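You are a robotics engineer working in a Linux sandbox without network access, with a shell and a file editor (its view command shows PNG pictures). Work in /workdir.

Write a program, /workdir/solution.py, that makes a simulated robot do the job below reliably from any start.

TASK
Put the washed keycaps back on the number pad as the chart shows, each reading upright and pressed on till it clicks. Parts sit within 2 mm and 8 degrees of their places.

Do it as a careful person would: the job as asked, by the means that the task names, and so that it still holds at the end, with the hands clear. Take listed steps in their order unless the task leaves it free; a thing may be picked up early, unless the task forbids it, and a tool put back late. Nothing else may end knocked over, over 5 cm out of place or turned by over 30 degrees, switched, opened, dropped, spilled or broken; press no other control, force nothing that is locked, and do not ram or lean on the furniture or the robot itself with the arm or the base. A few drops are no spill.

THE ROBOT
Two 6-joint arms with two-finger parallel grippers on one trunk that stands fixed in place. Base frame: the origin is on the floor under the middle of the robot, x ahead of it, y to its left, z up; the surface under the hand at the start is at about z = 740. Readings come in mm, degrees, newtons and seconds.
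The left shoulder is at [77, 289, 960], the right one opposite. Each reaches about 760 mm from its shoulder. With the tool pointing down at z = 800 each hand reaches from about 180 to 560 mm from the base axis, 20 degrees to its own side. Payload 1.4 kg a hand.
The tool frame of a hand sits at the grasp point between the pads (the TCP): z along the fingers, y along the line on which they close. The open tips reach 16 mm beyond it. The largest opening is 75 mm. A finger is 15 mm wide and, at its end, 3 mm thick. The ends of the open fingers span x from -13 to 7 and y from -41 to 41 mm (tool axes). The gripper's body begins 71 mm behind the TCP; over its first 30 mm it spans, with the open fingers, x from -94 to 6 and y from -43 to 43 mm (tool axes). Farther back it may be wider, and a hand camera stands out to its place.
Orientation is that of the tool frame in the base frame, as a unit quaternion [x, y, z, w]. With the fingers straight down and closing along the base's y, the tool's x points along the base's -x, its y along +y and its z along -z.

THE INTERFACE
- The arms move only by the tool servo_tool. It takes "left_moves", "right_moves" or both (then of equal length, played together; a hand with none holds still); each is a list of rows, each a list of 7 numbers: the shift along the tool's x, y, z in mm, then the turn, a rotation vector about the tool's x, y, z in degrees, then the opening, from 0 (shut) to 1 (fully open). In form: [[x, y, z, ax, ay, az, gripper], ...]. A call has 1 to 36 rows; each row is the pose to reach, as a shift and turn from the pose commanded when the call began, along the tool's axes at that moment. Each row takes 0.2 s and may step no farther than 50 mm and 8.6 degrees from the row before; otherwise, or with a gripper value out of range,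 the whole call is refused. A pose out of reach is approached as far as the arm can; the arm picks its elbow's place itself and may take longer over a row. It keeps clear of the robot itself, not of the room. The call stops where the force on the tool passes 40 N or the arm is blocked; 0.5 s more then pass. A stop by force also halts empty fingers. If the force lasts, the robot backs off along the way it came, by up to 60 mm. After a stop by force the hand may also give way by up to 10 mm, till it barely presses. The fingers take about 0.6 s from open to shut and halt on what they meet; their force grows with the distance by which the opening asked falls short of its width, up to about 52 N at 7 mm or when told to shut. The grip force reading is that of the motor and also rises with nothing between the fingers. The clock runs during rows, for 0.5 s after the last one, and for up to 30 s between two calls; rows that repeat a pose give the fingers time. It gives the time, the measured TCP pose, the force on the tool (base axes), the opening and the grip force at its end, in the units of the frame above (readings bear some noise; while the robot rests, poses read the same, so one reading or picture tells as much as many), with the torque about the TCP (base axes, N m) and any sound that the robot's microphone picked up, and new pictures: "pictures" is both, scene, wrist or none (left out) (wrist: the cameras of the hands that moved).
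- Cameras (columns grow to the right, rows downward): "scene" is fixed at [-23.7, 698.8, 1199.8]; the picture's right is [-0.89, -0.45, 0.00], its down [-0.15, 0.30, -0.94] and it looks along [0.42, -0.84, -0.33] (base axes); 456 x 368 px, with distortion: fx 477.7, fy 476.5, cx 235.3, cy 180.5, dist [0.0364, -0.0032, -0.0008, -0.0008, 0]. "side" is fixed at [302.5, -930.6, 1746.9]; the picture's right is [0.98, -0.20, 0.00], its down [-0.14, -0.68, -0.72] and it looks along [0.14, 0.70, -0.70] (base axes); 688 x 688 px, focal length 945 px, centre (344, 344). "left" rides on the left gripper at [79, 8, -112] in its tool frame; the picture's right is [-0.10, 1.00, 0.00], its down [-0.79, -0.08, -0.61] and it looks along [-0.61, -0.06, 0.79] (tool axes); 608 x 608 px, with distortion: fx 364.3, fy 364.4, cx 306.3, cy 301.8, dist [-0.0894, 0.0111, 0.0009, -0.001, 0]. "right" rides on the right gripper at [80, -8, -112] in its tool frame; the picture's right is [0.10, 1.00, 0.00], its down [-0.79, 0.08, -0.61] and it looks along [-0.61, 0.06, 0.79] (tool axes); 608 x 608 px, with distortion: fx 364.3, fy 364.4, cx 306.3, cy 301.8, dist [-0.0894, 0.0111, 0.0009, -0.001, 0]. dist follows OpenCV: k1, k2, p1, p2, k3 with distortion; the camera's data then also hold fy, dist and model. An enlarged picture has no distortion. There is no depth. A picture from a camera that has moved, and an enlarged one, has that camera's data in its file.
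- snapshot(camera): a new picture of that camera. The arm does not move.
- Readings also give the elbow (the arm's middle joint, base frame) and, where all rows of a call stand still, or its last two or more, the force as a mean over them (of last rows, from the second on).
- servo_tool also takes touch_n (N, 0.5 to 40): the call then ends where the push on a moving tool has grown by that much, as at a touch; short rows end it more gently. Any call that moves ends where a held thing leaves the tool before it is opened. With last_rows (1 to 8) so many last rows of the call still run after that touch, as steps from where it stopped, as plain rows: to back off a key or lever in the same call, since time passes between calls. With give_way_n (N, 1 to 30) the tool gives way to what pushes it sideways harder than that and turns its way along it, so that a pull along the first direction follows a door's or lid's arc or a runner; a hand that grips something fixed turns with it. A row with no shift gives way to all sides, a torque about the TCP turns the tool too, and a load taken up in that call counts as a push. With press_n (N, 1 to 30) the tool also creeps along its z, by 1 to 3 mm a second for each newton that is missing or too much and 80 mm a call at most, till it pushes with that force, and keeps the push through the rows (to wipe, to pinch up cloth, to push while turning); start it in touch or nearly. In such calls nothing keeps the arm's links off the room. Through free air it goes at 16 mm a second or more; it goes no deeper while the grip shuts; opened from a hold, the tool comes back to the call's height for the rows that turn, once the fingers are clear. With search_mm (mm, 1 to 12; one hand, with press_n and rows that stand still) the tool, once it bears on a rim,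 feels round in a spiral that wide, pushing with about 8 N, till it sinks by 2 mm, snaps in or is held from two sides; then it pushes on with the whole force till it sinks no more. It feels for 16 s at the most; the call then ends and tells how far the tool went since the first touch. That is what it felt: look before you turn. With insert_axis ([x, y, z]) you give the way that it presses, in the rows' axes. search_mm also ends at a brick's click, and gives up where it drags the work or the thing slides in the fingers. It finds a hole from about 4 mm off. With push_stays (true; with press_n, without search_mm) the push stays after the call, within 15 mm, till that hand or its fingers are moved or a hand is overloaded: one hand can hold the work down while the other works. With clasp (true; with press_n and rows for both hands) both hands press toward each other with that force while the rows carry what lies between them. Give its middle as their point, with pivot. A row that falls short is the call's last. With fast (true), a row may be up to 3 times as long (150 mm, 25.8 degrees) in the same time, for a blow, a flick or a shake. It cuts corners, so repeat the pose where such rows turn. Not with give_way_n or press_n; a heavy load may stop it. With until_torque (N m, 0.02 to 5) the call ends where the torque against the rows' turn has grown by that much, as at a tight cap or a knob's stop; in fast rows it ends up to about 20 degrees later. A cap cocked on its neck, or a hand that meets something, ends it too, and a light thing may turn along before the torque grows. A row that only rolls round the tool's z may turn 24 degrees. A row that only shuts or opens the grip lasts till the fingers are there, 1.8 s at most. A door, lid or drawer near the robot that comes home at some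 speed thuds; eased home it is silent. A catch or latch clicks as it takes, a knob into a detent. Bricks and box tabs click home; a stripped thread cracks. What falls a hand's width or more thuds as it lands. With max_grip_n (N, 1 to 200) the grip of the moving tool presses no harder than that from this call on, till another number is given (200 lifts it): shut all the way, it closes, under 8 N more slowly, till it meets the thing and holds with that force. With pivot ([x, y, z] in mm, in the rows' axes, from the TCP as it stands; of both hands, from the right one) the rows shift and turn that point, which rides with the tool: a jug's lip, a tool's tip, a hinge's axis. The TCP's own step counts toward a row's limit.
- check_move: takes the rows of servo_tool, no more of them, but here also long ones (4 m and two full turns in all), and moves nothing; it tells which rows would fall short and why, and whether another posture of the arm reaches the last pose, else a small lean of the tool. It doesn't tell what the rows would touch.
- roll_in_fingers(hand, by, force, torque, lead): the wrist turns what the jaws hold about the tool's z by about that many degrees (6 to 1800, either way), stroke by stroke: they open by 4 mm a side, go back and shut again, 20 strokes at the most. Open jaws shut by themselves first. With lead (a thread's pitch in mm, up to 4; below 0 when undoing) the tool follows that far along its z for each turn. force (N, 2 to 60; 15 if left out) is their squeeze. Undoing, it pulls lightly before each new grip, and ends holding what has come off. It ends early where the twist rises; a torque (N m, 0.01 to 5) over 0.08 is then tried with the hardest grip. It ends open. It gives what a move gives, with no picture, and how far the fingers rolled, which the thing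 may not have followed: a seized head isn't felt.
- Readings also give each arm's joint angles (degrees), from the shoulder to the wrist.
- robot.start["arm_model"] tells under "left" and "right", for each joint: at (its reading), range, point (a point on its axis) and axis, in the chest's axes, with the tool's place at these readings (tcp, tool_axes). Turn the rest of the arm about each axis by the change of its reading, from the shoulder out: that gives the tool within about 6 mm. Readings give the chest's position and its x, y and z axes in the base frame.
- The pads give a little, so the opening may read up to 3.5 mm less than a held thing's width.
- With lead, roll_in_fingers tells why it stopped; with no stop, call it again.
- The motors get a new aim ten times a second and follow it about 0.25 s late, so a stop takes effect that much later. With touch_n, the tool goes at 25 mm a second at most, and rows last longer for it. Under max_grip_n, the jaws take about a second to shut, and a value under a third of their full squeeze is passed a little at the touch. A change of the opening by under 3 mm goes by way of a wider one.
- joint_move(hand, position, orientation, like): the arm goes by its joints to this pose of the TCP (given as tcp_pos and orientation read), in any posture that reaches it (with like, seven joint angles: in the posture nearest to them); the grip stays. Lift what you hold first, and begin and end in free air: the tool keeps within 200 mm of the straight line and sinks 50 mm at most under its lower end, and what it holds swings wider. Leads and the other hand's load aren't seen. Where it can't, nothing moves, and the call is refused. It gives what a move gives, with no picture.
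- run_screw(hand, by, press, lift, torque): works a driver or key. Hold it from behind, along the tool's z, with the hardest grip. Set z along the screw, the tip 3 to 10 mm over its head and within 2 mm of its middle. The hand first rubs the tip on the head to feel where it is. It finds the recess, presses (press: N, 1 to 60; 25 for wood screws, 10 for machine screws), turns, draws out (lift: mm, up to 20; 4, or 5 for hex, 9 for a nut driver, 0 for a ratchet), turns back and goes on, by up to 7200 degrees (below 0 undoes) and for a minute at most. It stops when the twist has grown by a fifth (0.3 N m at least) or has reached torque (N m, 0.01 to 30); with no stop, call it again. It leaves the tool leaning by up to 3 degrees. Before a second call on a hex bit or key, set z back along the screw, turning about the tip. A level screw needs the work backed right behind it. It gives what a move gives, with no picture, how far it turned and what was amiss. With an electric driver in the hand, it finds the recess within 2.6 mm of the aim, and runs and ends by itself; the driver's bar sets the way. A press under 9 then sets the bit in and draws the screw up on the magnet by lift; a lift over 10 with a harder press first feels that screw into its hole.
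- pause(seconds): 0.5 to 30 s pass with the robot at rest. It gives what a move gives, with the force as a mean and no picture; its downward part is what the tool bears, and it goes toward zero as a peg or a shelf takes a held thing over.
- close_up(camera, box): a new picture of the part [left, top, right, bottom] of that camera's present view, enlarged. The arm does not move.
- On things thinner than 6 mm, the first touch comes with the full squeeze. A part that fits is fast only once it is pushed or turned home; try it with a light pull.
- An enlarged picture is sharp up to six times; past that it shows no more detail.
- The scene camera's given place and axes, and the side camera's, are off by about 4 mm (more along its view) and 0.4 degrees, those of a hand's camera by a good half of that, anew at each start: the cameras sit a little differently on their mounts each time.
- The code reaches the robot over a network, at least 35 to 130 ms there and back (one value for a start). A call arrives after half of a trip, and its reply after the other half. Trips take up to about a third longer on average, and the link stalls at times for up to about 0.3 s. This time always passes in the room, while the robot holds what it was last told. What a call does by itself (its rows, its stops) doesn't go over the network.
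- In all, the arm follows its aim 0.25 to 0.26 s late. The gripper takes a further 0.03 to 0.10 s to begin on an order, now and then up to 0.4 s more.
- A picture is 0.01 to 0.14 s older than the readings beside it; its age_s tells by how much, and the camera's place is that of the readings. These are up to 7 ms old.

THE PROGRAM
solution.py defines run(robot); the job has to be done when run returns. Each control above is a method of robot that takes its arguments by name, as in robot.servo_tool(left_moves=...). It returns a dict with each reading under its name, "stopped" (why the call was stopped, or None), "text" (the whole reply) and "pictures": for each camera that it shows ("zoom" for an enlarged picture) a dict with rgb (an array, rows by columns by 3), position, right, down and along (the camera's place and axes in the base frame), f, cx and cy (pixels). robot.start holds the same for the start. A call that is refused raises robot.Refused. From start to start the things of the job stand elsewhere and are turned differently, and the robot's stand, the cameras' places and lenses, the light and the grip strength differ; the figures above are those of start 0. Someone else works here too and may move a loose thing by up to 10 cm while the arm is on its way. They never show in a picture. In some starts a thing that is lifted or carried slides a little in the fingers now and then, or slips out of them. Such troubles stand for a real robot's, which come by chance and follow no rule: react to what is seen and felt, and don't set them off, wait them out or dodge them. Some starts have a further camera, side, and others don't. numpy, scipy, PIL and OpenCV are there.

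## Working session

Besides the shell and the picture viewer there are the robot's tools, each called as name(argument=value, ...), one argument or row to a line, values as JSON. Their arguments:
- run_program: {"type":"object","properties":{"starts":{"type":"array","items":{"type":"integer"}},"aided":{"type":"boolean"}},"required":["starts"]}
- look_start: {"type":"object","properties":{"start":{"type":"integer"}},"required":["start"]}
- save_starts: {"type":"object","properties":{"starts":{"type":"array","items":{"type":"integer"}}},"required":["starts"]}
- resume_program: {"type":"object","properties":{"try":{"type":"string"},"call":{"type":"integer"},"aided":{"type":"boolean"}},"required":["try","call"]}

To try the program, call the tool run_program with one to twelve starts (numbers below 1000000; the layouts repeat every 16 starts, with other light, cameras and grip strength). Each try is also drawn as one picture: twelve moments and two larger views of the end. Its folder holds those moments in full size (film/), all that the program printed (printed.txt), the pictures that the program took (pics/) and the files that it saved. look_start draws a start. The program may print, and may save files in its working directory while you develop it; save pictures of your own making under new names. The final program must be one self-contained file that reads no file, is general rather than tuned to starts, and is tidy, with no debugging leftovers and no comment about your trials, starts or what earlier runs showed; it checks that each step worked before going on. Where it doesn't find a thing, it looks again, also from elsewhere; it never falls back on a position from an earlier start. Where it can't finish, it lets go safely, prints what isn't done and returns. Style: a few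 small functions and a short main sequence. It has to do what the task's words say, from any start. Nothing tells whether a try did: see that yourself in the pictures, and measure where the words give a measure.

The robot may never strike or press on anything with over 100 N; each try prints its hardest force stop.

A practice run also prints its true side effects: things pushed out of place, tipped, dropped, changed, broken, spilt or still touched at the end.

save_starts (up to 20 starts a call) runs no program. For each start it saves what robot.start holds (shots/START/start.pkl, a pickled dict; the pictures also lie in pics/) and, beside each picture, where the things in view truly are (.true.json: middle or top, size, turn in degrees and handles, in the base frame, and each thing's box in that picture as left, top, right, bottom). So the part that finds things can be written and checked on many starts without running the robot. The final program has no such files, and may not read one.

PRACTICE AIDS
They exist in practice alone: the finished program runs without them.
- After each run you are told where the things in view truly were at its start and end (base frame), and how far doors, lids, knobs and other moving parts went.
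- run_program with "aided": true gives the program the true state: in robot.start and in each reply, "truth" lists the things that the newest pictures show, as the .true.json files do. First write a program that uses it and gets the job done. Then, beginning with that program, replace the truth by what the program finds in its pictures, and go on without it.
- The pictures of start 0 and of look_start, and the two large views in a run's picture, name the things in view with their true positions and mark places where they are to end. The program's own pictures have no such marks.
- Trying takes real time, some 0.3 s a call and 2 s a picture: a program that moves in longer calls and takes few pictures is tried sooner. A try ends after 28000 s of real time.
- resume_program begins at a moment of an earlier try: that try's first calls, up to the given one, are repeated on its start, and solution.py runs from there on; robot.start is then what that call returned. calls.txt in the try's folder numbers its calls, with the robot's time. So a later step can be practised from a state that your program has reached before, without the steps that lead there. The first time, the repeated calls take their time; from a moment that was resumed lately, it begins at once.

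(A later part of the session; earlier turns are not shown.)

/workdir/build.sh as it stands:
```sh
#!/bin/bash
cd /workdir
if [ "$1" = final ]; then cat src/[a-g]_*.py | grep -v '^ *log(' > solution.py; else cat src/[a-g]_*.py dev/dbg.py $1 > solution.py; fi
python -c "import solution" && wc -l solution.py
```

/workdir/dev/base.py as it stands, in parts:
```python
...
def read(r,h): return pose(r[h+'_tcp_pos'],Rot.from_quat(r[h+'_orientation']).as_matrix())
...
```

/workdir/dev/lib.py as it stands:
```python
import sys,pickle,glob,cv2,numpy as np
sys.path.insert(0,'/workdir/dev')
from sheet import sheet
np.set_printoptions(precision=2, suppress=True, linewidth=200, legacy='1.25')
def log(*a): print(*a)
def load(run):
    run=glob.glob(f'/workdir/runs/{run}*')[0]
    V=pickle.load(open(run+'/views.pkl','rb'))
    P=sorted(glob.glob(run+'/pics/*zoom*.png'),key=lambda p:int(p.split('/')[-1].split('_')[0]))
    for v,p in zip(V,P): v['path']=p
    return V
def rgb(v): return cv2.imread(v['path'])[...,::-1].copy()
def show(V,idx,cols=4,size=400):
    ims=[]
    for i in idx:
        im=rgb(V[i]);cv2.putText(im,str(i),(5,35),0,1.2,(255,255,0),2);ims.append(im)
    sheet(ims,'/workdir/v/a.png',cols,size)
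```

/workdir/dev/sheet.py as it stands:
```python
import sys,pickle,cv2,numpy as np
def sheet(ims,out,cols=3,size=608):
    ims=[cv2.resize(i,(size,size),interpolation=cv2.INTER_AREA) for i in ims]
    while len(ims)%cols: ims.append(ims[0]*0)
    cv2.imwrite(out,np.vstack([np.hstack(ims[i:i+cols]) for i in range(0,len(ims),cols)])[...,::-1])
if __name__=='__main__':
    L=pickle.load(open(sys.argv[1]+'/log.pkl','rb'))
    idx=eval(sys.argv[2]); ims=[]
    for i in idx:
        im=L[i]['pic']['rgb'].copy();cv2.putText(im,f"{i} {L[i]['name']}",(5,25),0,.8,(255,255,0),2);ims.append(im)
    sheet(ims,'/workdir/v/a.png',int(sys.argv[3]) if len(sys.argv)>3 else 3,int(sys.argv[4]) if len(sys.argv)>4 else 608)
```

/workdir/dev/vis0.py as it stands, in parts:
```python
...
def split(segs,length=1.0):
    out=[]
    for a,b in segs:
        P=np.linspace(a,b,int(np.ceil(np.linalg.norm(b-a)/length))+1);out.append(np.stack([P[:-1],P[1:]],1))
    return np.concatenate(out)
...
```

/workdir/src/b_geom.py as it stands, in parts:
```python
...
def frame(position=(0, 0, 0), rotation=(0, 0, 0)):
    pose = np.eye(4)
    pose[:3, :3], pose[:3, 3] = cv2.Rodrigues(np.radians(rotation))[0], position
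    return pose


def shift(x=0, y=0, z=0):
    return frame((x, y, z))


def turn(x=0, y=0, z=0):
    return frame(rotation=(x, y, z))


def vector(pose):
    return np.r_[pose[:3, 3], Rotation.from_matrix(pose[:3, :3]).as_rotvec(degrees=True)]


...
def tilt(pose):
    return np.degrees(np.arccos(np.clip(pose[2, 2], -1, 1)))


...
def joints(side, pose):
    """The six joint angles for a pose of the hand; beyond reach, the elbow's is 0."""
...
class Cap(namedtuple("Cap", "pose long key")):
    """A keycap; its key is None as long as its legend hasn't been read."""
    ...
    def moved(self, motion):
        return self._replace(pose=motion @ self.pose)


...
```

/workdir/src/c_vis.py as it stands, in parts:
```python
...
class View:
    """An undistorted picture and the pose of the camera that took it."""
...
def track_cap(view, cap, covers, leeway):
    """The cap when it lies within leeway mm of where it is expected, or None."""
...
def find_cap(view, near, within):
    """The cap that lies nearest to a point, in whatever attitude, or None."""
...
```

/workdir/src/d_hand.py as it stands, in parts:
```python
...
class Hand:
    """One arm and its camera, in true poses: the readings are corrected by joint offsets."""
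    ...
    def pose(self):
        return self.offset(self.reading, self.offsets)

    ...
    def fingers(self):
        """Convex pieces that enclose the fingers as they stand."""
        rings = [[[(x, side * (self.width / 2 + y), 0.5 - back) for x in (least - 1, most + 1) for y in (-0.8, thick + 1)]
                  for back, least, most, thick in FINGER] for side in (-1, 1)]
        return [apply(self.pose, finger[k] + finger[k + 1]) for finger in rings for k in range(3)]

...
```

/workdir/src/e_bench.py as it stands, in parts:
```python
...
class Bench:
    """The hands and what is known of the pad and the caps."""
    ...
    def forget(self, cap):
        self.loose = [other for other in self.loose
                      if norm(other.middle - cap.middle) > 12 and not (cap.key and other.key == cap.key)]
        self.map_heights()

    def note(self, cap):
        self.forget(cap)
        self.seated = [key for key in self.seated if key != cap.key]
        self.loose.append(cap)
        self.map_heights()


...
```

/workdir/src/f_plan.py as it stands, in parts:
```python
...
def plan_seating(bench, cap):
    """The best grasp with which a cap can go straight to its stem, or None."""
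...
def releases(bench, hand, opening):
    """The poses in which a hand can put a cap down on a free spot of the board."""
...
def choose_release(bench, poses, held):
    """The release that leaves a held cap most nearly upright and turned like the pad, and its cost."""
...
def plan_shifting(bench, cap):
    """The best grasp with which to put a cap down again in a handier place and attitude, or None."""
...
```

```bash
cd /workdir/dev && cat >> lib.py <<'E'
def source(): return ''.join(open(f).read() for f in sorted(glob.glob('/workdir/src/[a-g]_*.py')))
NAMES=dict(zip('seven eight nine minus four five six plus one two three enter zero percent point'.split(),'789-456+123=0%.'))
def truth(start):
    import json
    T={}
    for f in glob.glob(f'/workdir/shots/{start}/pics/*.true.json'):
        for t in json.load(open(f))['things']: T[t['name']]=t
    return T
E
cat > t6.py <<'E'
from lib import *
import time,types
exec(source())
for s in map(int,sys.argv[1:]):
    T=truth(s);b=Bench(types.SimpleNamespace(start=pickle.load(open(f'/workdir/shots/{s}/start.pkl','rb'))))
    B=T['green work board'];b.pad=frame((*B['centre'][:2],771),(0,0,B['yaw']))@shift(y=21.5)
    for n,t in T.items():
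        if 'keycap' in n:
            b.loose.append(Cap(frame(t['centre'],-t['tilt']*b.pad[:3,0])@turn(z=t['yaw'])@shift(z=-5.5),'enter' in n,NAMES[n.split()[0]] if t['tilt']<60 else None))
    print('=====',s,b.pad[:2,3],len(b.loose));out=''
    for cap in list(b.loose):
        b.forget(cap);t0=time.time();g=plan_seating(b,cap)
        if g: out+=f' {cap.key}{g.hand.name[0]}{g.pitch}'
        else:
            g=plan_shifting(b,cap)
            if g:
                held=cap.moved(inv(g.pose));r=choose_release(b,releases(b,g.hand,35),held)[1]
                c2=held.moved(r);g2=plan_seating(b,c2)
            print('  shift',cap.key,cap.middle,round(tilt(cap.pose)),g and (g.hand.name,g.pitch,round(g.skew),joints(g.hand.side,g.pose).round(),r[:2,3],round(180-tilt(r)),round(tilt(c2.pose)),g2 and g2.pitch),round(time.time()-t0,1))
        b.note(cap)
    print(out)
E
python t6.py $(seq 0 15)
cat > t3.py <<'E'
from lib import *
exec(source())
V=load('008')
def log(*a):pass
def view(v): return View(dict(rgb=rgb(v),f=v['f'],cx=v['centre'][0],cy=v['centre'][1]),v['pose'])
import types
for pre,rng in ((13,range(14,24)),(31,range(32,42)),(49,range(50,60))):
    v=V[pre];c=find_cap(view(v),v['point'],15);H0=c.moved(inv(v['hand']))
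    for i in rng:
        v=V[i];w=view(v);F=Hand.fingers(types.SimpleNamespace(pose=v['hand'],width=v['width']))
        r=track_cap(w,H0.moved(v['hand']),F,4)
        if r: H=r.moved(inv(v['hand']));print(i,H.pose[:3,3]-H0.pose[:3,3],vector(H.pose@inv(H0.pose))[3:])
        else: print(i,None)
E
python t3.py
```

```text
===== 0 [475.5   0. ] 15
  shift 3 [648.  19. 745.] 0 ('left', 45, 13, array([-27.,  71.,  39.,  26.,   9.,  -9.]), array([330., 140.]), 40, 5, 20) 0.9
  shift 0 [ 387. -212.  753.] 0 ('right', 0, 0, array([ 21.,  35.,  96.,  49.,   0., -58.]), array([ 370., -230.]), 0, 0, 15) 1.4
 7l25 8r30 9r20 -r20 4r25 5r20 6l25 +l20 1l10 2r15 =r5 %l15 .r5
===== 1 [475.5 100. ] 15
  shift 4 [577.  54. 753.] 0 ('left', 30, 0, array([-27.,  62.,  47.,  43.,  11., -21.]), array([330., -20.]), 30, 0, 5) 1.2
  shift 6 [ 574. -151.  753.] 0 ('right', 25, 0, array([ 14.,  59.,  51.,  51.,  16., -39.]), array([ 370., -170.]), 25, 0, 20) 1.2
  shift 1 [585. 153. 753.] 0 ('left', 25, 0, array([-16.,  58.,  53.,  44.,  -0.,   0.]), array([380., 200.]), 25, 0, 5) 1.0
  shift 2 [611.  89. 753.] 0 ('left', 45, 0, array([-14.,  61.,  55.,  29., -30.,  36.]), array([330., -20.]), 45, 0, 5) 0.9
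  shift 0 [ 529. -124.  753.] 0 ('right', 15, 0, array([21., 58., 51., 57., -8., 30.]), array([ 370., -170.]), 15, 0, 20) 1.0
 7l5 8l0 9l5 -l5 5l5 +l5 3l15 =l5 %l5 .l5
===== 2 [425.5  50. ] 15
  shift - [258.  38. 753.] 0 ('left', 0, 0, array([-56.,  36.,  94.,  50.,  -0.,  25.]), array([370., 170.]), 0, 0, 5) 1.2
  shift % [569. -16. 753.] 0 ('left', 40, 0, array([-31.,  59.,  58.,  24.,  -6.,   7.]), array([370., 170.]), 40, 0, 5) 1.1
 7l5 8l5 9l10 4l5 5l5 6l10 +l20 1l-5 2l5 3l5 =l5 0l5 .l5
14 [-0.18  0.21 -0.68] [-0.07 -0.09  0.45]
15 [-0.13  0.23 -0.68] [-0.38  0.01  0.45]
16 [ 0.08  0.19 -0.96] [-0.49 -0.03  0.53]
17 [-0.09  0.16 -0.65] [-0.05 -0.05  0.71]
18 [-0.07  0.16 -0.66] [-0.14 -0.01  0.71]
19 [-0.01  0.17 -0.8 ] [-0.26 -0.1   0.57]
20 [ 0.08  0.19 -0.99] [-0.62 -0.24  0.43]
21 [-0.    0.17 -0.81] [-0.25 -0.15  0.63]
22 [ 0.04  0.2  -0.89] [-0.46 -0.22  0.51]
23 [ 0.05  0.22 -0.9 ] [-0.62 -0.3   0.4 ]
32 [-1.5  -0.87 -1.76] [-1.49 -0.01  0.07]
33 [-1.47 -0.87 -1.8 ] [-1.48 -0.01  0.05]
34 [ 0.76 -1.69 -5.04] [-0.76  3.05  0.51]
35 [-1.18 -0.92 -2.13] [-1.43  0.12  0.07]
36 [-1.37 -0.91 -1.8 ] [-2.69  0.03 -0.52]
37 [-1.07 -0.93 -2.25] [-0.42  0.46  0.62]
38 [-1.27 -0.92 -2.03] [-1.62 -0.    0.06]
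39 [-1.28 -0.92 -1.92] [-1.51  0.26  0.07]
40 [-1.37 -0.91 -1.79] [-1.84  0.18 -0.06]
41 [-1.15 -0.89 -1.91] [-2.53  2.54 -0.23]
50 [ 0.39 -0.24 -0.88] [ 0.12 -0.14  0.37]
51 [ 0.53 -0.31 -0.98] [ 1.03 -0.18  0.23]
52 [ 0.81 -1.05 -0.42] [ 7.82 -0.31  0.38]
53 [ 0.59 -0.99  0.06] [ 7.85 -0.15  0.27]
54 [ 0.78 -1.04 -0.33] [ 7.99 -0.3   0.38]
55 [ 0.82 -1.02 -0.41] [ 7.75 -0.27  0.24]
56 [ 0.83 -1.04 -0.42] [ 7.82 -0.28  0.35]
57 [ 0.87 -1.03 -0.49] [ 7.7  -0.3   0.26]
58 [ 0.83 -1.03 -0.43] [ 7.7  -0.32  0.29]
59 [ 0.85 -1.04 -0.49] [ 7.69 -0.35  0.3 ]Traceback (most recent call last):
  File "/workdir/dev/t6.py", line 6, in <module>
    B=T['green work board'];b.pad=frame((*B['centre'][:2],771),(0,0,B['yaw']))@shift(y=21.5)
      ~^^^^^^^^^^^^^^^^^^^^
KeyError: 'green work board'
```

```bash
cd /workdir/dev && python - <<'E'
s=open('t6.py').read()
s=s.replace("B=T['green work board'];b.pad=frame((*B['centre'][:2],771),(0,0,B['yaw']))@shift(y=21.5)","B=T.get('green work board') or T['number pad'];b.pad=frame((*B['centre'][:2],771),(0,0,B['yaw']))@shift(y=21.5 if 'board' in B['name'] else -3.5)")
open('t6.py','w').write(s)
E
python t6.py $(seq 3 15)
```

```text
===== 3 [425.5  -0. ] 15
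  shift - [609.  67. 745.] 0 ('left', 40, 0, array([-26.,  61.,  55.,  27.,  16., -20.]), array([420., 170.]), 40, 0, 15) 1.2
  shift 1 [ 273. -180.  753.] 0 ('right', 0, 0, array([ 34.,  23., 117.,  40.,   0., -24.]), array([ 360., -150.]), 0, 0, 5) 1.5
 7r15 8l10 9r15 4r20 5l5 6r5 +r5 2l5 3r5 =l5 0r5 %r5 .r25
===== 4 [475.5 -50. ] 15
  shift 7 [594. -10. 753.] 0 ('right', 40, 0, array([28., 61., 54., 25.,  2., -2.]), array([330.,   0.]), 30, 10, None) 1.1
  shift - [580. 152. 753.] 0 ('left', 30, 0, array([-20.,  58.,  54.,  46.,  21., -43.]), array([390., 180.]), 30, 0, 25) 1.2
  shift = [659.  65. 745.] 0 ('left', 50, 0, array([-26.,  67.,  49.,  17.,  19., -17.]), array([390., 180.]), 50, 0, 25) 0.9
 8l30 9r10 4r15 5r5 6l30 +r-5 1r10 2r5 3r5 0r5 %l15 .r20
===== 5 [375.5  -0. ] 15
  shift 4 [539. -92. 750.] 41 ('right', 20, 0, array([22., 57., 56., 46.,  0., 16.]), array([ 320., -110.]), 50, 11, None) 1.2
  shift 5 [180. 114. 753.] 0 ('left', -20, 0, array([-33.,  25., 124.,  41., -18., -61.]), array([310., 110.]), 20, 0, 5) 1.7
 7l5 8l0 9l10 -l5 6r5 +r-15 1l0 2l5 3r5 =r5 0l5 %r5 .r5
===== 6 [375.5  -0. ] 15
 7l5 8l5 9r5 -r5 4r5 5r0 6r5 +l5 1r5 2r5 3l20 =l5 0l5 %r5 .l5
===== 7 [ 475.5 -100. ] 15
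  shift None [ 660. -195.  745.] 180 ('right', 50, 0, array([ 13.,  59.,  67.,   6., -15.,  13.]), array([330.,  10.]), 30, 100, None) 1.0
  shift 0 [ 640. -146.  750.] 44 ('right', 40, 0, array([ 21.,  68.,  40.,  40., -27.,  21.]), array([ 380., -240.]), 50, 33, None) 0.9
 7r-5 8r0 9r25 -r30 4r10 5r10 6r5 1r5 2r10 3r5 =r5 %l25 .r5
===== 8 [512.53 -18.53] 15
  shift 7 [596. 129. 753.] 0 ('left', 30, 0, array([-15.,  60.,  50.,  43., -14.,  26.]), array([310., -20.]), 30, 0, 30) 1.2
  shift 8 [571. 208. 753.] 0 ('left', 25, 0, array([ -7.,  58.,  52.,  55., -20.,  53.]), array([310., -20.]), 25, 0, 25) 1.3
  shift - [550.  52. 753.] 0 ('left', 25, 0, array([-28.,  60.,  50.,  46.,   7., -14.]), array([310., -20.]), 25, 0, 0) 1.1
  shift 5 [523. 131. 753.] 0 ('left', 15, 0, array([-20.,  56.,  55.,  57.,  -9.,  35.]), array([310., -20.]), 15, 0, 25) 1.1
  shift 6 [447. 192. 753.] 0 ('left', 0, 0, array([-10.,  46.,  76.,  58.,   0., -58.]), array([310., -20.]), 0, 0, 20) 1.2
  shift + [427. 123. 753.] 0 ('left', 0, 0, array([-32.,  45.,  77.,  58.,  -0.,  69.]), array([310., -20.]), 0, 0, 0) 1.1
  shift 1 [390.  12. 753.] 0 ('left', 0, 0, array([-47.,  50.,  68.,  62.,  -0.,  77.]), array([310., -20.]), 0, 0, 25) 1.3
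  shift 2 [ 604. -160.  750.] 46 ('right', 20, 0, array([12., 60., 51., 44., -3., 44.]), array([330., -70.]), 50, 14, None) 0.9
  shift . [ 510. -248.  752.] 39 ('right', 30, 0, array([ -3.,  39., 100.,   7.,  22.,  17.]), array([330., -70.]), 50, 9, 0) 1.3
 9r20 4r30 3r0 =l20 0l-15 %r25Traceback (most recent call last):
  File "/workdir/dev/t6.py", line 6, in <module>
    B=T.get('green work board') or T['number pad'];b.pad=frame((*B['centre'][:2],771),(0,0,B['yaw']))@shift(y=21.5 if 'board' in B['name'] else -3.5)
                                   ~^^^^^^^^^^^^^^
KeyError: 'number pad'
```

```bash
cd /workdir/dev && python - <<'E'
from lib import *
for s in range(9,16):
    T=truth(s);print(s,len(T),[(n,t['centre'],t['yaw']) for n,t in T.items() if 'keycap' not in n])
E
ls ../runs; ls ../src
```

```text
9 15 []
10 16 [('number pad', [379.0, 50.0, 759.0], -90.0)]
11 16 [('number pad', [379.0, -100.0, 759.0], -90.0)]
12 16 [('green work board', [454.0, 50.0, 746.0], -90.0)]
13 16 [('green work board', [454.0, 50.0, 746.0], -90.0)]
14 16 [('green work board', [404.0, -50.0, 746.0], -90.0)]
15 16 [('green work board', [454.0, -50.0, 746.0], -90.0)]
003_start8
004_start5
005_start6
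006_start0
007_start14
007_start7
008_start6
009_start6
a_head.py
b_geom.py
c_vis.py
d_hand.py
e_bench.py
f_plan.py
g_act.py
```

```bash
cd /workdir/dev && python t6.py $(seq 10 15); cd ..; ./build.sh
```

```text
===== 10 [375.5  50. ] 15
 7l5 8r10 9l15 -l5 4r10 5l5 6l5 +l0 1l5 2l0 3r15 =l0 0l5 %r5 .l5
===== 11 [ 375.5 -100. ] 15
  shift 7 [ 545. -131.  745.] 0 ('right', 20, 0, array([19., 56., 58., 46., -3.,  7.]), array([ 380., -240.]), 20, 0, 5) 1.4
  shift . [537.  69. 751.] 33 ('left', 25, 0, array([-19.,  57.,  57.,  42., -19.,   1.]), array([310.,  70.]), 50, 4, 5) 1.6
 8r0 9r5 -r5 4r5 5r5 6r5 +r5 1r5 2l5 3r5 =r5 0r5 %l5
===== 12 [475.5  50. ] 15
  shift 8 [624. -28. 753.] 0 ('left', 45, 0, array([-32.,  70.,  39.,  27.,   8.,  -8.]), array([320.,  40.]), 45, 0, 15) 1.7
  shift - [646.  89. 745.] 0 ('left', 40, 0, array([-24.,  71.,  35.,  39.,  21., -27.]), array([370., 170.]), 40, 0, 20) 1.4
  shift 6 [570. -19. 753.] 0 ('right', 35, 0, array([ 32.,  61.,  52.,  36., -15.,  22.]), array([ 350., -180.]), 30, 5, 25) 1.8
  shift + [637. 140. 751.] 32 ('left', 40, 0, array([-10.,  61.,  55.,  25., -17.,   0.]), array([370., 170.]), 50, 20, None) 1.5
  shift 3 [342. -55. 753.] 0 ('right', 0, 0, array([ 47.,  41.,  85.,  54.,   0., -56.]), array([ 350., -180.]), 0, 0, 20) 2.0
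  shift = [590.  49. 753.] 0 ('left', 35, 0, array([-27.,  60.,  53.,  32.,   7., -11.]), array([370., 170.]), 30, 5, 5) 1.5
 7l0 9l20 4l5 5r30 1l25 2l5 0l5 %l0 .l5
===== 13 [475.5  50. ] 15
  shift 7 [631.  84. 753.] 0 ('left', 45, 0, array([-24.,  61.,  57.,  20.,  17., -18.]), array([410., 200.]), 45, 0, 0) 1.4
  shift 6 [ 341. -203.  753.] 0 ('right', 0, 0, array([ 26.,  29., 107.,  44.,   0., -49.]), array([ 380., -200.]), 0, 0, 25) 1.7
  shift 3 [625.  23. 753.] 0 ('left', 45, 0, array([-29.,  65.,  49.,  24.,  16., -16.]), array([340.,  40.]), 45, 0, 5) 1.4
  shift . [644. 174. 745.] 0 ('left', 35, 0, array([-12.,  63.,  49.,  33.,  -1.,   1.]), array([410., 200.]), 35, 0, 5) 1.3
 8l10 9l10 -l20 4l15 5r30 +r20 1r30 2l5 =l5 0l5 %l5
===== 14 [425.5 -50. ] 15
  shift None [597.  -8. 748.] 99 ('right', 30, 0, array([27., 66., 43., 37., -2., 33.]), array([310., -70.]), 50, 79, None) 1.3
  shift - [594.  66. 749.] 31 ('left', 35, 0, array([-19.,  61.,  54.,  30., -16.,  -3.]), array([310.,  70.]), 50, 13, None) 1.4
  shift = [585. 159. 753.] 22 ('left', 30, 0, array([ -8.,  62.,  48.,  49., -25.,  21.]), array([310.,  70.]), 40, 7, 5) 1.4
 7r5 8r5 4r5 5l20 6r25 +r10 1r5 2r5 3r20 0r15 %r5 .r5
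===== 15 [475.5 -50. ] 15
  shift 7 [616. 124. 753.] 0 ('left', 35, 0, array([-20.,  60.,  54.,  33.,  10., -14.]), array([330.,  60.]), 35, 0, 20) 1.4
  shift 1 [638. -11. 751.] 42 ('left', 45, 0, array([-26.,  69.,  42.,  22.,  -2., -17.]), array([330.,  60.]), 50, 35, None) 1.3
  shift % [349. 129. 753.] 0 ('left', 0, 0, array([-37.,  34.,  98.,  48.,  -0.,  59.]), array([370., 170.]), 0, 0, 15) 2.2
 8r20 9l30 -r30 4r10 5r5 6r15 +r5 2l20 3r5 =l25 0r10 .r5
961 solution.py
```

run_program(
  starts=[6],
)

```text
start 6: the program ran to its end; ended at 920 s after 641 calls; force stops 0; side effects: none; picture: runs/010_start6/film.png
truly, at the start (base frame, mm): seven keycap middle [311.0, 134.0, 753.0], turned -79.0 degrees; eight keycap middle [298.0, -43.0, 753.0], turned 118.0 degrees; nine keycap middle [454.0, 14.0, 753.0], turned 130.0 degrees; minus keycap middle [529.0, -162.0, 753.0], turned -108.0 degrees; four keycap middle [344.0, -223.0, 753.0], turned 152.0 degrees; five keycap middle [207.0, 35.0, 753.0], turned 147.0 degrees; six keycap middle [376.0, -103.0, 753.0], turned -107.0 degrees; plus keycap middle [292.0, 205.0, 753.0], turned 178.0 degrees; one keycap middle [458.0, -191.0, 753.0], turned -61.0 degrees; two keycap middle [517.0, -110.0, 753.0], turned 31.0 degrees; three keycap middle [558.0, 176.0, 745.0], turned -46.0 degrees; enter keycap middle [255.0, 45.0, 753.0], turned -179.0 degrees; zero keycap middle [493.0, 98.0, 753.0], turned -113.0 degrees; percent keycap middle [501.0, -216.0, 753.0], turned -171.0 degrees; point keycap middle [356.0, 206.0, 753.0], turned -5.0 degrees; number pad middle [379.0, 0.0, 759.0], turned -90.0 degrees
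truly, at the end (base frame, mm): seven keycap middle [404.0, 29.0, 772.0], turned -90.0 degrees; eight keycap middle [404.0, 10.0, 774.0], turned -88.0 degrees; nine keycap middle [403.0, -9.0, 772.0], turned -90.0 degrees; minus keycap middle [403.0, -29.0, 772.0], turned -90.0 degrees; four keycap middle [385.0, 29.0, 772.0], turned -91.0 degrees; five keycap middle [384.0, 10.0, 772.0], turned -91.0 degrees; six keycap middle [384.0, -9.0, 772.0], turned -90.0 degrees; plus keycap middle [384.0, -28.0, 772.0], turned -90.0 degrees; one keycap middle [366.0, 29.0, 774.0], turned -89.0 degrees; two keycap middle [365.0, 10.0, 774.0], turned -88.0 degrees; three keycap middle [365.0, -9.0, 774.0], turned -91.0 degrees; enter keycap middle [356.0, -28.0, 772.0], turned -90.0 degrees; zero keycap middle [346.0, 29.0, 772.0], turned -90.0 degrees; percent keycap middle [346.0, 10.0, 772.0], turned -92.0 degrees; point keycap middle [346.0, -9.0, 772.0], turned -89.0 degrees
ct ('right', (28.0, -10, 0.0), array([54.21, 37.14, 94.68, 48.66,  9.99, 87.24]))
[242/606]   cap 5 1.24 [-1.23 -2.84 -1.08] [-0.   -0.05  0.19]
[242/606]   err [  6.38   2.53 -24.84   0.06  -0.19  -0.63]
[243/608]   cap 5 1.24 [ 0.89 -0.14 -0.27] [ 0.03  0.16 -0.12]
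[243/608]   err [  3.99  -0.46 -10.95  -0.2   -0.01   0.19]
[244/610]   cap 5 1.17 [ 0.46 -0.53 -0.04] [-0.07 -0.02 -0.11]
[244/610]   err [ 0.8  -0.16 -1.79 -0.22 -0.01  0.44]
[245/612]   cap 5 1.13 [0.06 0.09 0.1 ] [ 0.03  0.04 -0.04]
[245/612]   err [-0.81  0.63  0.31  0.24  0.09 -0.25]
[245/614]   width 15.8
[246/615]   cap 5 1.28 [-1.02  0.77  0.39] [-0.05 -0.14  0.21]
[246/615]   held [-1.29  0.12  5.96]
[247/617]   cap 5 1.27 [ 0.03 -0.03 -0.05] [-0.22 -0.11 -0.04]
[247/617]   pad 267 0.77 [380.89  -1.78 771.81  -0.3    0.14 -90.49]
[247/617]   miss [-1.98  0.4  17.79] [0.08 0.33 0.25] [-1.3, -1.3, -0.5]
[248/619]   cap 5 1.26 [ 0.09 -0.28  0.66] [-0.63 -0.05  0.18]
[248/619]   pad 248 0.76 [380.31  -1.87 771.98  -0.4   -0.08 -90.51]
[248/619]   miss [0.76 0.48 9.14] [ 0.09 -0.02  0.27] [-2.5, -1.6, -0.4]
[249/621]   cap 5 1.21 [ 0.06 -0.28  0.64] [-0.33 -0.04  0.07]
[249/621]   pad 242 0.77 [380.29  -1.33 771.92  -0.3    0.05 -90.5 ]
[249/621]   miss [-0.13  0.93  6.18] [ 0.21  0.07 -0.06] [-0.8, -1.0, -0.1]
[250/623]   cap 5 1.13 [ 0.3  -1.1   1.98] [-3.31 -2.45  1.49]
[250/623] SLID
[250/623]   pad 231 0.77 [380.55  -1.31 771.87  -0.39  -0.02 -90.45]
[250/623]   miss [1.57 0.36 3.82] [-3.42 -2.61  1.43] [-0.5, -1.1, 0.1]
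[251/625]   cap 5 0.95 [-0.14  0.7  -1.2 ] [ 2.83  1.4  -1.19]
[251/625]   pad 228 0.77 [379.94   0.16 771.78   0.05   0.09 -90.3 ]
[251/625]   miss [1.64 0.12 0.41] [-0.55 -0.21 -0.  ] [1.8, 2.2, 1.4]
[252/627]   cap 5 1.01 [-0.14  0.79 -1.35] [ 3.16  1.54 -1.39]
[252/627] SLID
[252/627]   pad 230 0.77 [379.64   0.35 772.04   0.04   0.08 -90.18]
[252/627]   miss [ 0.65  0.32 -0.87] [ 2.93  1.48 -1.32] [2.0, 1.5, -0.5]
[253/629]   cap 5 1.27 [-0.04  0.41 -0.75] [ 0.99  0.77 -0.49]
[253/629]   pad 234 0.77 [379.93  -0.58 771.91  -0.2    0.11 -90.35]
[253/629]   miss [-0.8  -0.11 -0.1 ] [ 0.86  0.05 -0.27] [0.2, 1.5, 1.3]
[253/630]   end F [-1.5, -1.7, -0.5]
[253/631]    reply: ['heard: pop, pop'] pop, pop
[254/633]   cap 5 1.11 [-0.14 -0.32  0.47] [-0.03 -0.31 -1.  ]
[254/636]   press 10 [-0.42  0.17 -1.5 ] [0.1, 0.7, 6.0]
[254/637]    reply: ['heard: snap'] snap
[254/637]   press 14 [ 0.16  0.13 -3.48] [0.2, 2.7, 10.4]
[254/638] SEATED 5
All keycaps are pressed on.
```

```bash
cd /workdir; grep -v -E "  (cap|pad|err|press|width) " runs/010_start6/printed.txt | cut -c1-170 | head -330
```

```text
[0/3] PAD [367.53   0.89 773.5   -3.15   1.7  -88.7 ]
[3/9] eye [[-0.52 -0.27  0.66]
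 [-0.59 -0.28  0.79]
 [-0.6  -0.31  0.79]]
[11/26] eye [[-0.47 -0.36  2.41]
 [-0.46 -0.38  2.38]
 [-0.51 -0.37  2.47]]
[16/36] CAL [381.55  -0.39 -90.05  -0.93  -0.1    0.16  -1.9    2.34   1.1   -0.23  -0.02  -0.    -1.01  -0.26   0.85] 
 [[-0.79  0.92  0.06  0.05  0.35 -0.07]
 [-0.06 -0.74 -0.33  0.53  1.26 -0.24]
 [ 0.87  0.14  0.04 -0.52 -1.49  0.69]
 [ 0.22 -0.27  0.07 -0.25 -1.31 -0.97]
 [-0.65  0.01  0.07 -0.3  -0.09 -0.01]
 [ 0.26  0.28 -0.1   0.43  0.17  0.22]
 [ 0.29  0.05  0.19  0.42  0.28  0.58]
 [ 0.04  1.29 -0.24 -0.08  0.91 -0.75]
 [ 0.22 -0.37 -0.06 -0.79 -0.09  0.08]
 [-0.42 -1.26  0.02 -0.12 -0.23  0.39]]
[17/38] SEARCH [391.55  -0.39 751.  ] 12 341
[18/39] find [559.65 166.9  753.  ] ('3', array([567.16, 175.17, 744.65]), 0) 1.15
[19/40] find [500.67  95.25 753.  ] ('0', array([500.69,  96.35, 753.66]), 0) 1.29
[20/41] find [364.06 204.1  753.  ] ('.', array([364.17, 204.92, 753.6 ]), 0) 1.17
[21/42] find [300.15 203.84 753.  ] ('+', array([300.14, 204.  , 753.83]), 0) 1.2
[22/43] find [318.56 132.16 753.  ] ('7', array([318.88, 132.89, 753.67]), 0) 1.28
[23/44] find [461.2   11.87 753.  ] ('9', array([461.35,  12.56, 753.47]), 0) 1.24
[24/45] find [ 523.74 -111.87  753.  ] ('2', array([ 523.84, -111.45,  753.34]), 0) 1.28
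[25/46] find [ 535.84 -163.9   753.  ] ('-', array([ 535.83, -163.46,  753.05]), 0) 1.2
[26/47] find [262.74  43.03 753.  ] ('=', array([262.58,  44.07, 753.67]), 0) 1.27
[27/48] find [214.92  33.72 753.  ] ('5', array([214.65,  34.13, 753.91]), 0) 1.27
[28/49] find [ 382.56 -104.32  753.  ] ('6', array([ 382.95, -104.06,  753.54]), 0) 1.27
[29/50] find [305.51 -44.61 753.  ] (None, array([304.75, -44.17, 753.29]), 6) 0.83
[30/52] find [305.51 -44.61 753.  ] ('8', array([303.3 , -42.9 , 753.48]), 0) 1.27
[31/54] SEARCH [331.5  -60.34 751.  ] 2 296
[32/55] find [ 505.33 -217.65  753.  ] ('%', array([ 506.29, -217.6 ,  753.07]), 0) 1.27
[33/56] find [ 462.61 -192.81  753.  ] ('1', array([ 463.45, -192.61,  753.06]), 0) 1.28
[34/59] SEARCH [361.66 119.63 751.  ] 0 265
[35/62] SEARCH [ 271.44 -120.28  751.  ] 1 231
[36/63] find [ 347.61 -224.94  753.  ] ('4', array([ 348.21, -224.67,  753.52]), 0) 1.25
[36/63] HANDLE 3 [567.16 175.17 744.65] 0 direct ('left', (28.0, 20, 0.0), array([-12.72,  60.07,  50.22,  52.8 , -10.82,  31.68]))
[42/78]   held [3.58 0.14 5.65]
[43/80]   miss [-3.14  1.54 16.32] [0.24 0.26 0.45] [1.4, -0.3, 0.2]
[44/82]   miss [-0.36  0.55 12.6 ] [ 0.12 -0.09 -0.01] [1.3, -1.3, -0.3]
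[45/84]   miss [-0.83  0.04  5.74] [ 0.12 -0.11 -0.09] [-0.2, 0.3, 0.8]
[46/86]   miss [-0.34  0.53  1.03] [ 0.08 -0.09 -0.1 ] [-1.1, -0.1, -0.1]
[47/88]   miss [ 0.27 -0.24 -1.95] [-0.05  0.   -0.15] [-0.8, 1.7, -0.1]
[47/89]   end F [0.4, 0.9, -0.5]
[48/96]    reply: ['heard: snap'] snap
[48/97] SEATED 3
[48/97] HANDLE 7 [318.88 132.89 753.67] 0 direct ('left', (28.0, 5, 8.537736462515939e-07), array([-36.48,  28.25, 106.62,  41.47,  -3.41,  42.97]))
[49/99] PICK: cap changed
[50/101] SEARCH [331.66 119.66 751.  ] 0 344
[51/103] SEARCH [271.72 179.72 751.  ] 1 301
[52/104] find [235.12 175.64 753.  ] (None, array([235.65, 175.5 , 752.43]), 1) 0.98
[53/106] find [235.12 175.64 753.  ] ('7', array([234.44, 173.78, 752.43]), 1) 1.23
[53/106] HANDLE 7 [234.44 173.78 752.43] 1 direct ('left', (28.0, -5, 0.0), array([-42.11,  22.08, 120.03,  42.49,   1.98,  23.21]))
[58/117]   held [-1.16  0.13  7.06]
[59/119]   miss [-1.36  2.63 20.01] [ 0.23 -0.81  0.77] [-1.5, 0.7, -0.1]
[60/121]   miss [-0.35  0.58 10.06] [-0.45  0.1  -0.1 ] [-0.9, 0.8, 0.5]
[61/123]   miss [-0.12  0.47  4.65] [-0.11  0.25 -0.21] [0.1, 0.3, 0.7]
[62/125]   miss [-0.35 -1.36 -0.53] [ 0.03 -0.05 -0.24] [0.3, -0.8, 0.2]
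[63/127]   miss [1.4  0.34 2.66] [ 0.2  -0.12 -0.06] [-0.4, 0.5, 0.5]
[64/129]   miss [1.14 0.11 2.44] [ 0.15 -0.06 -0.06] [0.7, 0.1, 0.6]
[65/131]   miss [ 0.24 -0.27 -1.09] [ 0.2  -0.03 -0.06] [0.0, 0.1, 0.2]
[65/132]   end F [-0.9, 0.5, 2.8]
[66/139]    reply: ['heard: snap'] snap
[66/140] SEATED 7
[66/140] HANDLE 8 [303.3  -42.9  753.48] 0 direct ('left', (28.00000000000003, 5, 0.0), array([-58.54,  44.36,  77.78,  58.16,  -4.99,  93.46]))
[72/154]   held [1.45 0.05 7.67]
[73/156]   miss [ 1.4  -1.75 20.09] [-0.24  0.06 -0.32] [0.8, 0.4, 0.5]
[74/158]   miss [ 0.19 -0.75 10.89] [0.19 0.11 0.09] [0.2, 0.6, 0.2]
[75/160]   miss [-0.58  0.87  4.74] [ 0.06 -0.1   0.23] [-1.5, 0.5, 0.3]
[76/162]   miss [-0.63  0.78  2.25] [ 0.01 -0.07  0.24] [-0.1, 0.4, 1.0]
[77/164]   miss [-0.75  0.91  1.22] [-0.01 -0.05 -0.07] [-0.1, -0.3, 0.3]
[78/166]   miss [-1.07  0.33  0.49] [-0.08 -0.   -0.09] [1.0, -0.8, 0.4]
[79/168]   miss [ 0.02  0.02 -0.41] [-0.02 -0.04 -0.21] [0.1, 0.5, 1.0]
[79/169]   end F [0.4, 1.0, 0.9]
[80/176]    reply: ['heard: snap'] snap
[80/177] SEATED 8
[80/177] HANDLE 9 [461.35  12.56 753.47] 0 direct ('right', (28.0, 5, 0.0), array([34.7 , 66.75, 34.6 , 78.21, -4.98, 84.97]))
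[86/192]   held [1.26 0.05 7.91]
[87/194]   miss [ 1.53  1.3  19.3 ] [ 0.07 -0.46 -0.57] [0.1, -0.7, -0.6]
[88/196]   miss [ 0.2   0.08 12.14] [-0.07  0.22  0.19] [1.1, 1.1, -0.6]
[89/198]   miss [-0.08  0.45  4.84] [-0.07  0.25  0.21] [0.4, -0.1, 0.1]
[90/200]   miss [0.38 0.38 1.58] [ 0.15 -0.12  0.13] [-1.1, 0.0, -0.2]
[91/202]   miss [-0.07  0.33 -0.95] [ 0.12 -0.05 -0.28] [-0.7, -0.5, 0.1]
[91/203]   end F [0.4, -1.3, -0.2]
[92/210]    reply: ['heard: snap'] snap
[92/211] SEATED 9
[92/211] HANDLE - [ 535.83 -163.46  753.05] 0 direct ('right', (28.0, 5, 1.2074182697257333e-06), array([ 18.68,  66.  ,  36.22,  74.81,   4.02, -53.47]))
[98/225]   held [1.69 0.17 9.69]
[99/227]   miss [ 3.05  2.3  19.07] [-0.21 -0.06 -0.17] [1.6, 0.4, -0.6]
[100/229]   miss [ 0.33  1.01 12.04] [-0.07  0.13 -0.15] [0.6, -0.1, -0.1]
[101/231]   miss [-1.51  0.04  6.08] [0.51 0.02 0.  ] [0.1, -1.0, 1.1]
[102/233]   miss [-1.22 -0.36  1.19] [ 0.11 -0.36  0.08] [-0.3, -0.2, 0.4]
[103/235]   miss [-0.56 -0.88 -0.83] [-0.09 -0.07  0.11] [0.4, 0.2, -0.4]
[104/237]   miss [-0.02 -1.39  0.34] [-0.19 -0.19  0.12] [0.8, 0.5, -0.9]
[105/239]   miss [-0.52 -0.09  0.62] [ 0.04  0.4  -0.06] [-0.9, -0.6, -0.4]
[105/240]   end F [-0.6, 0.1, 0.8]
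[106/247]    reply: ['heard: snap'] snap
[106/248] SEATED -
[106/248] HANDLE 4 [ 348.21 -224.67  753.52] 0 direct ('right', (28.000000000000032, 5, 0.0), array([ 11.19,  26.82, 109.09,  40.19,  -3.13,  38.67]))
[111/259]   held [2.22 0.09 5.89]
[112/261]   miss [ 0.18  0.24 18.33] [ 0.3  -0.54 -0.34] [-0.7, -1.9, -0.4]
[113/263]   miss [ 0.55  0.02 10.52] [-0.08  0.04  0.09] [-0.3, -0.1, 0.1]
[114/265]   miss [0.49 0.15 6.17] [-0.    0.12  0.09] [0.1, 0.0, -0.3]
[115/267]   miss [ 0.29  0.31 -0.54] [-0.13  0.02  0.07] [0.1, 0.2, 0.3]
[116/269]   miss [ 0.32  0.28 -0.6 ] [-0.15  0.01  0.06] [-0.5, -0.5, 0.7]
[116/270]   end F [-0.5, 0.1, 1.3]
[117/277]    reply: ['heard: snap'] snap
[117/278] SEATED 4
[117/278] HANDLE 5 [214.65  34.13 753.91] 0 direct ('right', (28.0, 0, 8.537736462515939e-07), array([58.31, 35.3 , 95.16, 49.54, -0.  , 91.45]))
[119/282] PICK: cap changed
[120/285] SEARCH [211.58  29.77 751.  ] 1 375
[121/286] find [211.87  37.9  753.  ] ('5', array([212.55,  37.57, 754.24]), 0) 1.14
[121/286] HANDLE 5 [212.55  37.57 754.24] 0 direct ('right', (28.00000000000003, 0, 0.0), array([58.87, 35.57, 94.57, 49.86, -0.  , 91.91]))
[122/289] PICK: cap changed
[123/292] SEARCH [211.58  29.77 751.  ] 1 372
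[124/293] find [211.63  37.94 753.  ] ('5', array([212.17,  37.59, 754.57]), 0) 1.26
[124/293] HANDLE 5 [212.17  37.59 754.57] 0 direct ('right', (27.99999999999997, 0, 0.0), array([58.92, 35.47, 94.65, 49.87, -0.  , 92.14]))
[125/296] PICK: cap changed
[126/299] SEARCH [211.58  29.77 751.  ] 1 376
[127/300] find [212.49  38.41 753.  ] ('5', array([213.06,  38.04, 754.38]), 0) 1.22
[127/300] HANDLE 5 [213.06  38.04 754.38] 0 direct ('right', (28.00000000000003, 0, 8.537736462515939e-07), array([58.84, 35.64, 94.4 , 49.96, -0.  , 92.02]))
[128/303] PICK: cap changed
[129/306] SEARCH [211.58  29.77 751.  ] 1 374
[130/307] find [212.36  38.2  753.  ] ('5', array([212.77,  37.94, 754.45]), 0) 1.21
[130/307] HANDLE 6 [ 382.95 -104.06  753.54] 0 direct ('right', (28.000000000000004, 5, 0.0), array([28.18, 39.79, 86.24, 50.42, -3.53, 44.84]))
[135/319]   held [1.57 0.03 5.48]
[136/321]   miss [-0.19  0.1  18.12] [ 0.2  -0.15 -0.35] [-0.6, -1.1, 0.0]
[137/323]   miss [-0.03  0.33 11.51] [ 0.16 -0.18  0.03] [0.0, -0.6, 0.1]
[138/325]   miss [-0.52  0.2   4.9 ] [0.06 0.16 0.  ] [-0.4, -0.2, 0.2]
[139/327] SLID
[139/327]   miss [-0.4   0.89  1.86] [ 2.25 -0.29  0.  ] [-1.3, -0.1, 0.1]
[140/329] SLID
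[140/329]   miss [ 0.13  2.07 -0.35] [ 3.55 -1.42 -0.81] [-1.0, -1.2, 0.7]
[141/331] SLID
[141/331]   miss [-0.42 -1.31  4.22] [-1.38  2.64  1.56] [-0.7, -0.1, 0.2]
[142/333] SLID
[142/333]   miss [ 0.24  2.62 -1.82] [ 4.61 -2.68 -1.13] [-0.2, -1.4, 1.0]
[142/334]   end F [-1.0, -1.4, 3.2]
[143/341]    reply: ['heard: snap'] snap
[143/342] SEATED 6
[143/342] HANDLE + [300.14 204.   753.83] 0 direct ('left', (28.0, 5, 8.537736462515939e-07), array([-27.51,  19.12, 121.37,  37.34,  -4.5 ,  64.19]))
[148/354]   held [1.46 0.07 6.43]
[149/356]   miss [-0.88 -1.45 20.38] [-0.01  0.32 -0.16] [-1.8, 0.6, -0.6]
[150/358] SLID
[150/358]   miss [-0.26 -0.27 10.13] [3.56 1.17 0.49] [-0.5, 0.6, 0.3]
[151/360]   miss [ 0.14 -1.07  2.25] [0.1  0.08 0.14] [1.1, -0.3, -0.4]
[152/362]   miss [0.92 0.39 3.09] [ 0.32 -0.14  0.17] [-0.9, 0.4, -0.1]
[153/364]   miss [-0.15 -0.05  1.52] [-0.08 -0.16 -0.11] [0.3, 0.1, 0.9]
[154/366]   miss [ 0.09  0.29 -1.11] [-0.07 -0.2  -0.11] [-0.7, -0.2, 0.4]
[154/367]   end F [-1.8, 1.0, -0.3]
[155/373]    reply: ['heard: snap'] snap
[155/374] SEATED +
[155/374] HANDLE 1 [ 463.45 -192.61  753.06] 0 direct ('right', (28.0, 5, 0.0), array([ 15.82,  48.51,  70.17,  56.46,   1.16, -13.43]))
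[159/384]   held [1.4  0.08 6.55]
[160/386]   miss [ 0.45  0.33 20.7 ] [-0.24 -0.07 -0.17] [-1.7, -0.6, -0.5]
[161/388]   miss [ 0.58  0.14 11.53] [-0.24 -0.11 -0.17] [-0.3, -0.3, 1.1]
[162/390]   miss [ 0.58 -0.08  3.59] [ 0.04  0.16 -0.22] [0.0, -1.1, 0.6]
[163/392]   miss [-0.53  0.23  1.54] [ 0.25 -0.1   0.09] [1.7, 0.1, 0.3]
[164/394]   miss [ 0.3  -0.64 -1.39] [ 0.19 -0.12  0.18] [0.9, 0.4, -0.4]
[164/395]   end F [-0.9, -1.9, 0.3]
[165/402]    reply: ['heard: snap'] snap
[165/403] SEATED 1
[165/403] HANDLE 2 [ 523.84 -111.45  753.34] 0 direct ('right', (28.000000000000057, 5, 0.0), array([ 25.39,  62.67,  42.68,  75.13,   4.98, -95.56]))
[170/414]   held [0.88 0.18 5.41]
[171/416]   miss [ 0.05  0.56 21.53] [-0.41 -0.45  0.03] [-1.0, -0.8, 0.6]
[172/418]   miss [-0.6   0.1   9.58] [ 0.24  0.16 -0.29] [0.2, 0.4, 0.2]
[173/420]   miss [-0.46 -0.12  5.91] [ 0.3   0.23 -0.28] [-0.2, 0.2, 0.4]
[174/422]   miss [-1.11  0.35  2.68] [0.04 0.03 0.18] [0.5, 0.3, 3.2]
[175/424]   miss [-1.11  0.35  2.57] [0.11 0.13 0.23] [1.0, 1.8, 6.3]
[176/426]   miss [-1.12  0.35  2.61] [0.07 0.1  0.23] [-0.5, -0.9, 6.4]
[177/428]   miss [-1.08  0.24  2.25] [-0.31  0.52  0.02] [2.0, 1.2, 13.0]
[177/429]   end F [0.3, -1.2, 12.0]
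[177/430]    reply: ['heard: pop, pop'] pop, pop
[178/436]    reply: ['heard: snap'] snap
[178/437] SEATED 2
[178/437] HANDLE 0 [500.69  96.35 753.66] 0 direct ('left', (28.0, 5, 0.0), array([-28.17,  59.44,  48.93,  71.17,  -4.98,  84.68]))
[184/452]   held [1.16 0.13 8.08]
[185/454]   miss [-2.25  1.65 20.28] [ 0.07 -0.21  0.1 ] [-1.3, -0.6, -0.8]
[186/456]   miss [ 0.68  0.01 11.65] [ 0.12 -0.28  0.16] [-0.2, 0.1, -0.1]
[187/458]   miss [ 0.73 -0.06  5.19] [-0.14  0.02  0.15] [0.8, 0.6, -0.4]
[188/460]   miss [ 0.45 -0.32  1.86] [-0.25  0.06  0.11] [-0.6, -0.1, 0.9]
[189/462]   miss [-0.37  0.18 -1.44] [ 0.06  0.14 -0.13] [-0.9, 0.1, 0.5]
[189/463]   end F [-0.1, 1.0, 4.3]
[190/469]    reply: ['heard: snap'] snap
[190/470] SEATED 0
[190/470] HANDLE % [ 506.29 -217.6   753.07] 0 direct ('right', (28.0, 5, 8.537736462515939e-07), array([ 6.84, 51.53, 64.35, 63.97, -5.  , 88.24]))
[195/482]   held [ 0.92 -0.01  6.06]
[196/484]   miss [ 0.16  1.23 19.24] [-0.09 -0.3  -0.36] [0.1, -1.3, 0.8]
[197/486]   miss [ 0.14  1.39 10.2 ] [ 0.04 -0.22 -0.08] [-1.1, 0.8, 0.6]
[198/488]   miss [ 0.19 -0.1   4.02] [0.37 0.24 0.3 ] [0.0, 0.2, 0.4]
[199/490] SLID
[199/490]   miss [-0.24 -0.93  3.85] [0.73 3.   2.2 ] [-1.3, -0.2, -0.6]
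[200/492]   miss [-0.06  0.18  1.29] [-0.09  0.27 -0.22] [-1.3, -0.5, 0.3]
[201/494]   miss [ 0.26 -0.92 -0.73] [-0.29  0.2  -0.18] [0.8, 0.3, -0.2]
[201/495]   end F [-1.4, -1.7, 1.6]
[202/502]    reply: ['heard: snap'] snap
[202/503] SEATED %
[202/503] HANDLE . [364.17 204.92 753.6 ] 0 direct ('left', (28.0, 5, 0.0), array([-16.39,  30.98, 101.99,  42.12,   0.94, -10.76]))
[208/518]   held [0.81 0.1  6.96]
[209/520]   miss [-0.87 -0.08 17.96] [0.24 0.3  0.5 ] [0.0, -0.5, -0.3]
[210/522]   miss [-0.49 -0.6  10.13] [-0.25 -0.34 -0.41] [0.4, -1.3, -0.6]
[211/524]   miss [1.1  0.67 7.02] [-0.16 -0.45 -0.2 ] [-0.7, 0.7, -0.1]
[212/526] SLID
[212/526]   miss [ 5.73 -0.39 -1.28] [-6.38 -4.21 -5.53] [-0.2, -1.0, 2.5]
[213/528] SLID
[213/528]   miss [ 2.92  0.92 -2.92] [-5.21  0.35 -3.89] [-0.4, 0.5, -0.4]
[214/530] SLID
[214/530]   miss [-3.65  0.6   8.09] [10.24  3.95  9.3 ] [0.3, -0.7, 1.0]
[215/532]   miss [-1.51 -0.04 -0.08] [0.82 0.24 1.1 ] [-0.7, -0.2, 0.9]
[215/533]   end F [-0.4, -0.8, 4.5]
[216/540]    reply: ['heard: snap'] snap
[216/541] SEATED .
[216/541] HANDLE = [262.58  44.07 753.67] 0 direct ('left', (27.99999999999997, 5, 0.0), array([-54.47,  31.6 , 100.87,  43.39,  -2.81,  34.15]))
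[222/554]   held [2.22 0.1  7.15]
[223/556]   miss [ 1.52 -0.29 20.05] [0.13 0.2  0.4 ] [-0.8, 1.1, 0.8]
[224/558]   miss [ 0.54  0.31 10.48] [0.1  0.15 0.51] [0.4, -0.7, 0.0]
[225/560]   miss [-0.37 -0.22  4.38] [-0.12  0.05 -0.25] [-1.3, 1.5, -0.4]
[226/562]   miss [-0.07  0.29  1.66] [-0.11  0.06 -0.24] [-0.7, -0.1, -0.1]
[227/564]   miss [-0.24 -0.18 -2.42] [ 0.07 -0.35  0.05] [-0.1, -0.8, -0.2]
[227/565]   end F [-0.1, 1.0, 0.5]
[228/572]    reply: ['heard: snap'] snap
[228/573] SEATED =
[228/573] HANDLE 5 [212.77  37.94 754.45] 0 direct ('right', (28.0, 0, 0.0), array([58.87, 35.6 , 94.46, 49.94, -0.  , 92.02]))
[229/576] PICK: cap changed
[230/579] SEARCH [211.58  29.77 751.  ] 1 375
[231/580] find [212.36  38.38 753.  ] ('5', array([212.9 ,  37.94, 754.47]), 0) 1.14
[231/580] HANDLE 5 [212.9   37.94 754.47] 0 direct ('right', (28.00000000000003, -5, 0.0), array([56.5 , 36.23, 94.65, 49.16,  5.  , 89.57]))
[233/585] PICK: cap changed
[234/588] SEARCH [211.58  29.77 751.  ] 1 373
[235/589] find [212.31  38.32 753.  ] ('5', array([212.94,  38.07, 754.04]), 0) 1.17
[235/589] HANDLE 5 [212.94  38.07 754.04] 0 direct ('right', (28.00000000000003, 0, 0.0), array([58.86, 35.7 , 94.4 , 49.9 , -0.  , 91.92]))
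[236/592] PICK: cap changed
[237/595] SEARCH [211.58  29.77 751.  ] 1 375
[238/596] find [211.92  38.36 753.  ] ('5', array([212.5,  38. , 754.1]), 0) 1.16
[238/596] HANDLE 5 [212.5  38.  754.1] 0 direct ('right', (28.00000000000003, 0, 0.0), array([58.91, 35.64, 94.49, 49.87, -0.  , 92.03]))
[239/599] PICK: cap changed
[240/602] SEARCH [211.58  29.77 751.  ] 1 374
[241/603] find [212.33  37.97 753.  ] ('5', array([212.79,  37.63, 754.57]), 0) 1.13
[241/603] HANDLE 5 [212.79  37.63 754.57] 0 direct ('right', (28.0, -10, 0.0), array([54.21, 37.14, 94.68, 48.66,  9.99, 87.24]))
[246/615]   held [-1.29  0.12  5.96]
[247/617]   miss [-1.98  0.4  17.79] [0.08 0.33 0.25] [-1.3, -1.3, -0.5]
[248/619]   miss [0.76 0.48 9.14] [ 0.09 -0.02  0.27] [-2.5, -1.6, -0.4]
[249/621]   miss [-0.13  0.93  6.18] [ 0.21  0.07 -0.06] [-0.8, -1.0, -0.1]
[250/623] SLID
[250/623]   miss [1.57 0.36 3.82] [-3.42 -2.61  1.43] [-0.5, -1.1, 0.1]
[251/625]   miss [1.64 0.12 0.41] [-0.55 -0.21 -0.  ] [1.8, 2.2, 1.4]
[252/627] SLID
[252/627]   miss [ 0.65  0.32 -0.87] [ 2.93  1.48 -1.32] [2.0, 1.5, -0.5]
[253/629]   miss [-0.8  -0.11 -0.1 ] [ 0.86  0.05 -0.27] [0.2, 1.5, 1.3]
[253/630]   end F [-1.5, -1.7, -0.5]
[253/631]    reply: ['heard: pop, pop'] pop, pop
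[254/637]    reply: ['heard: snap'] snap
[254/638] SEATED 5
All keycaps are pressed on.
```

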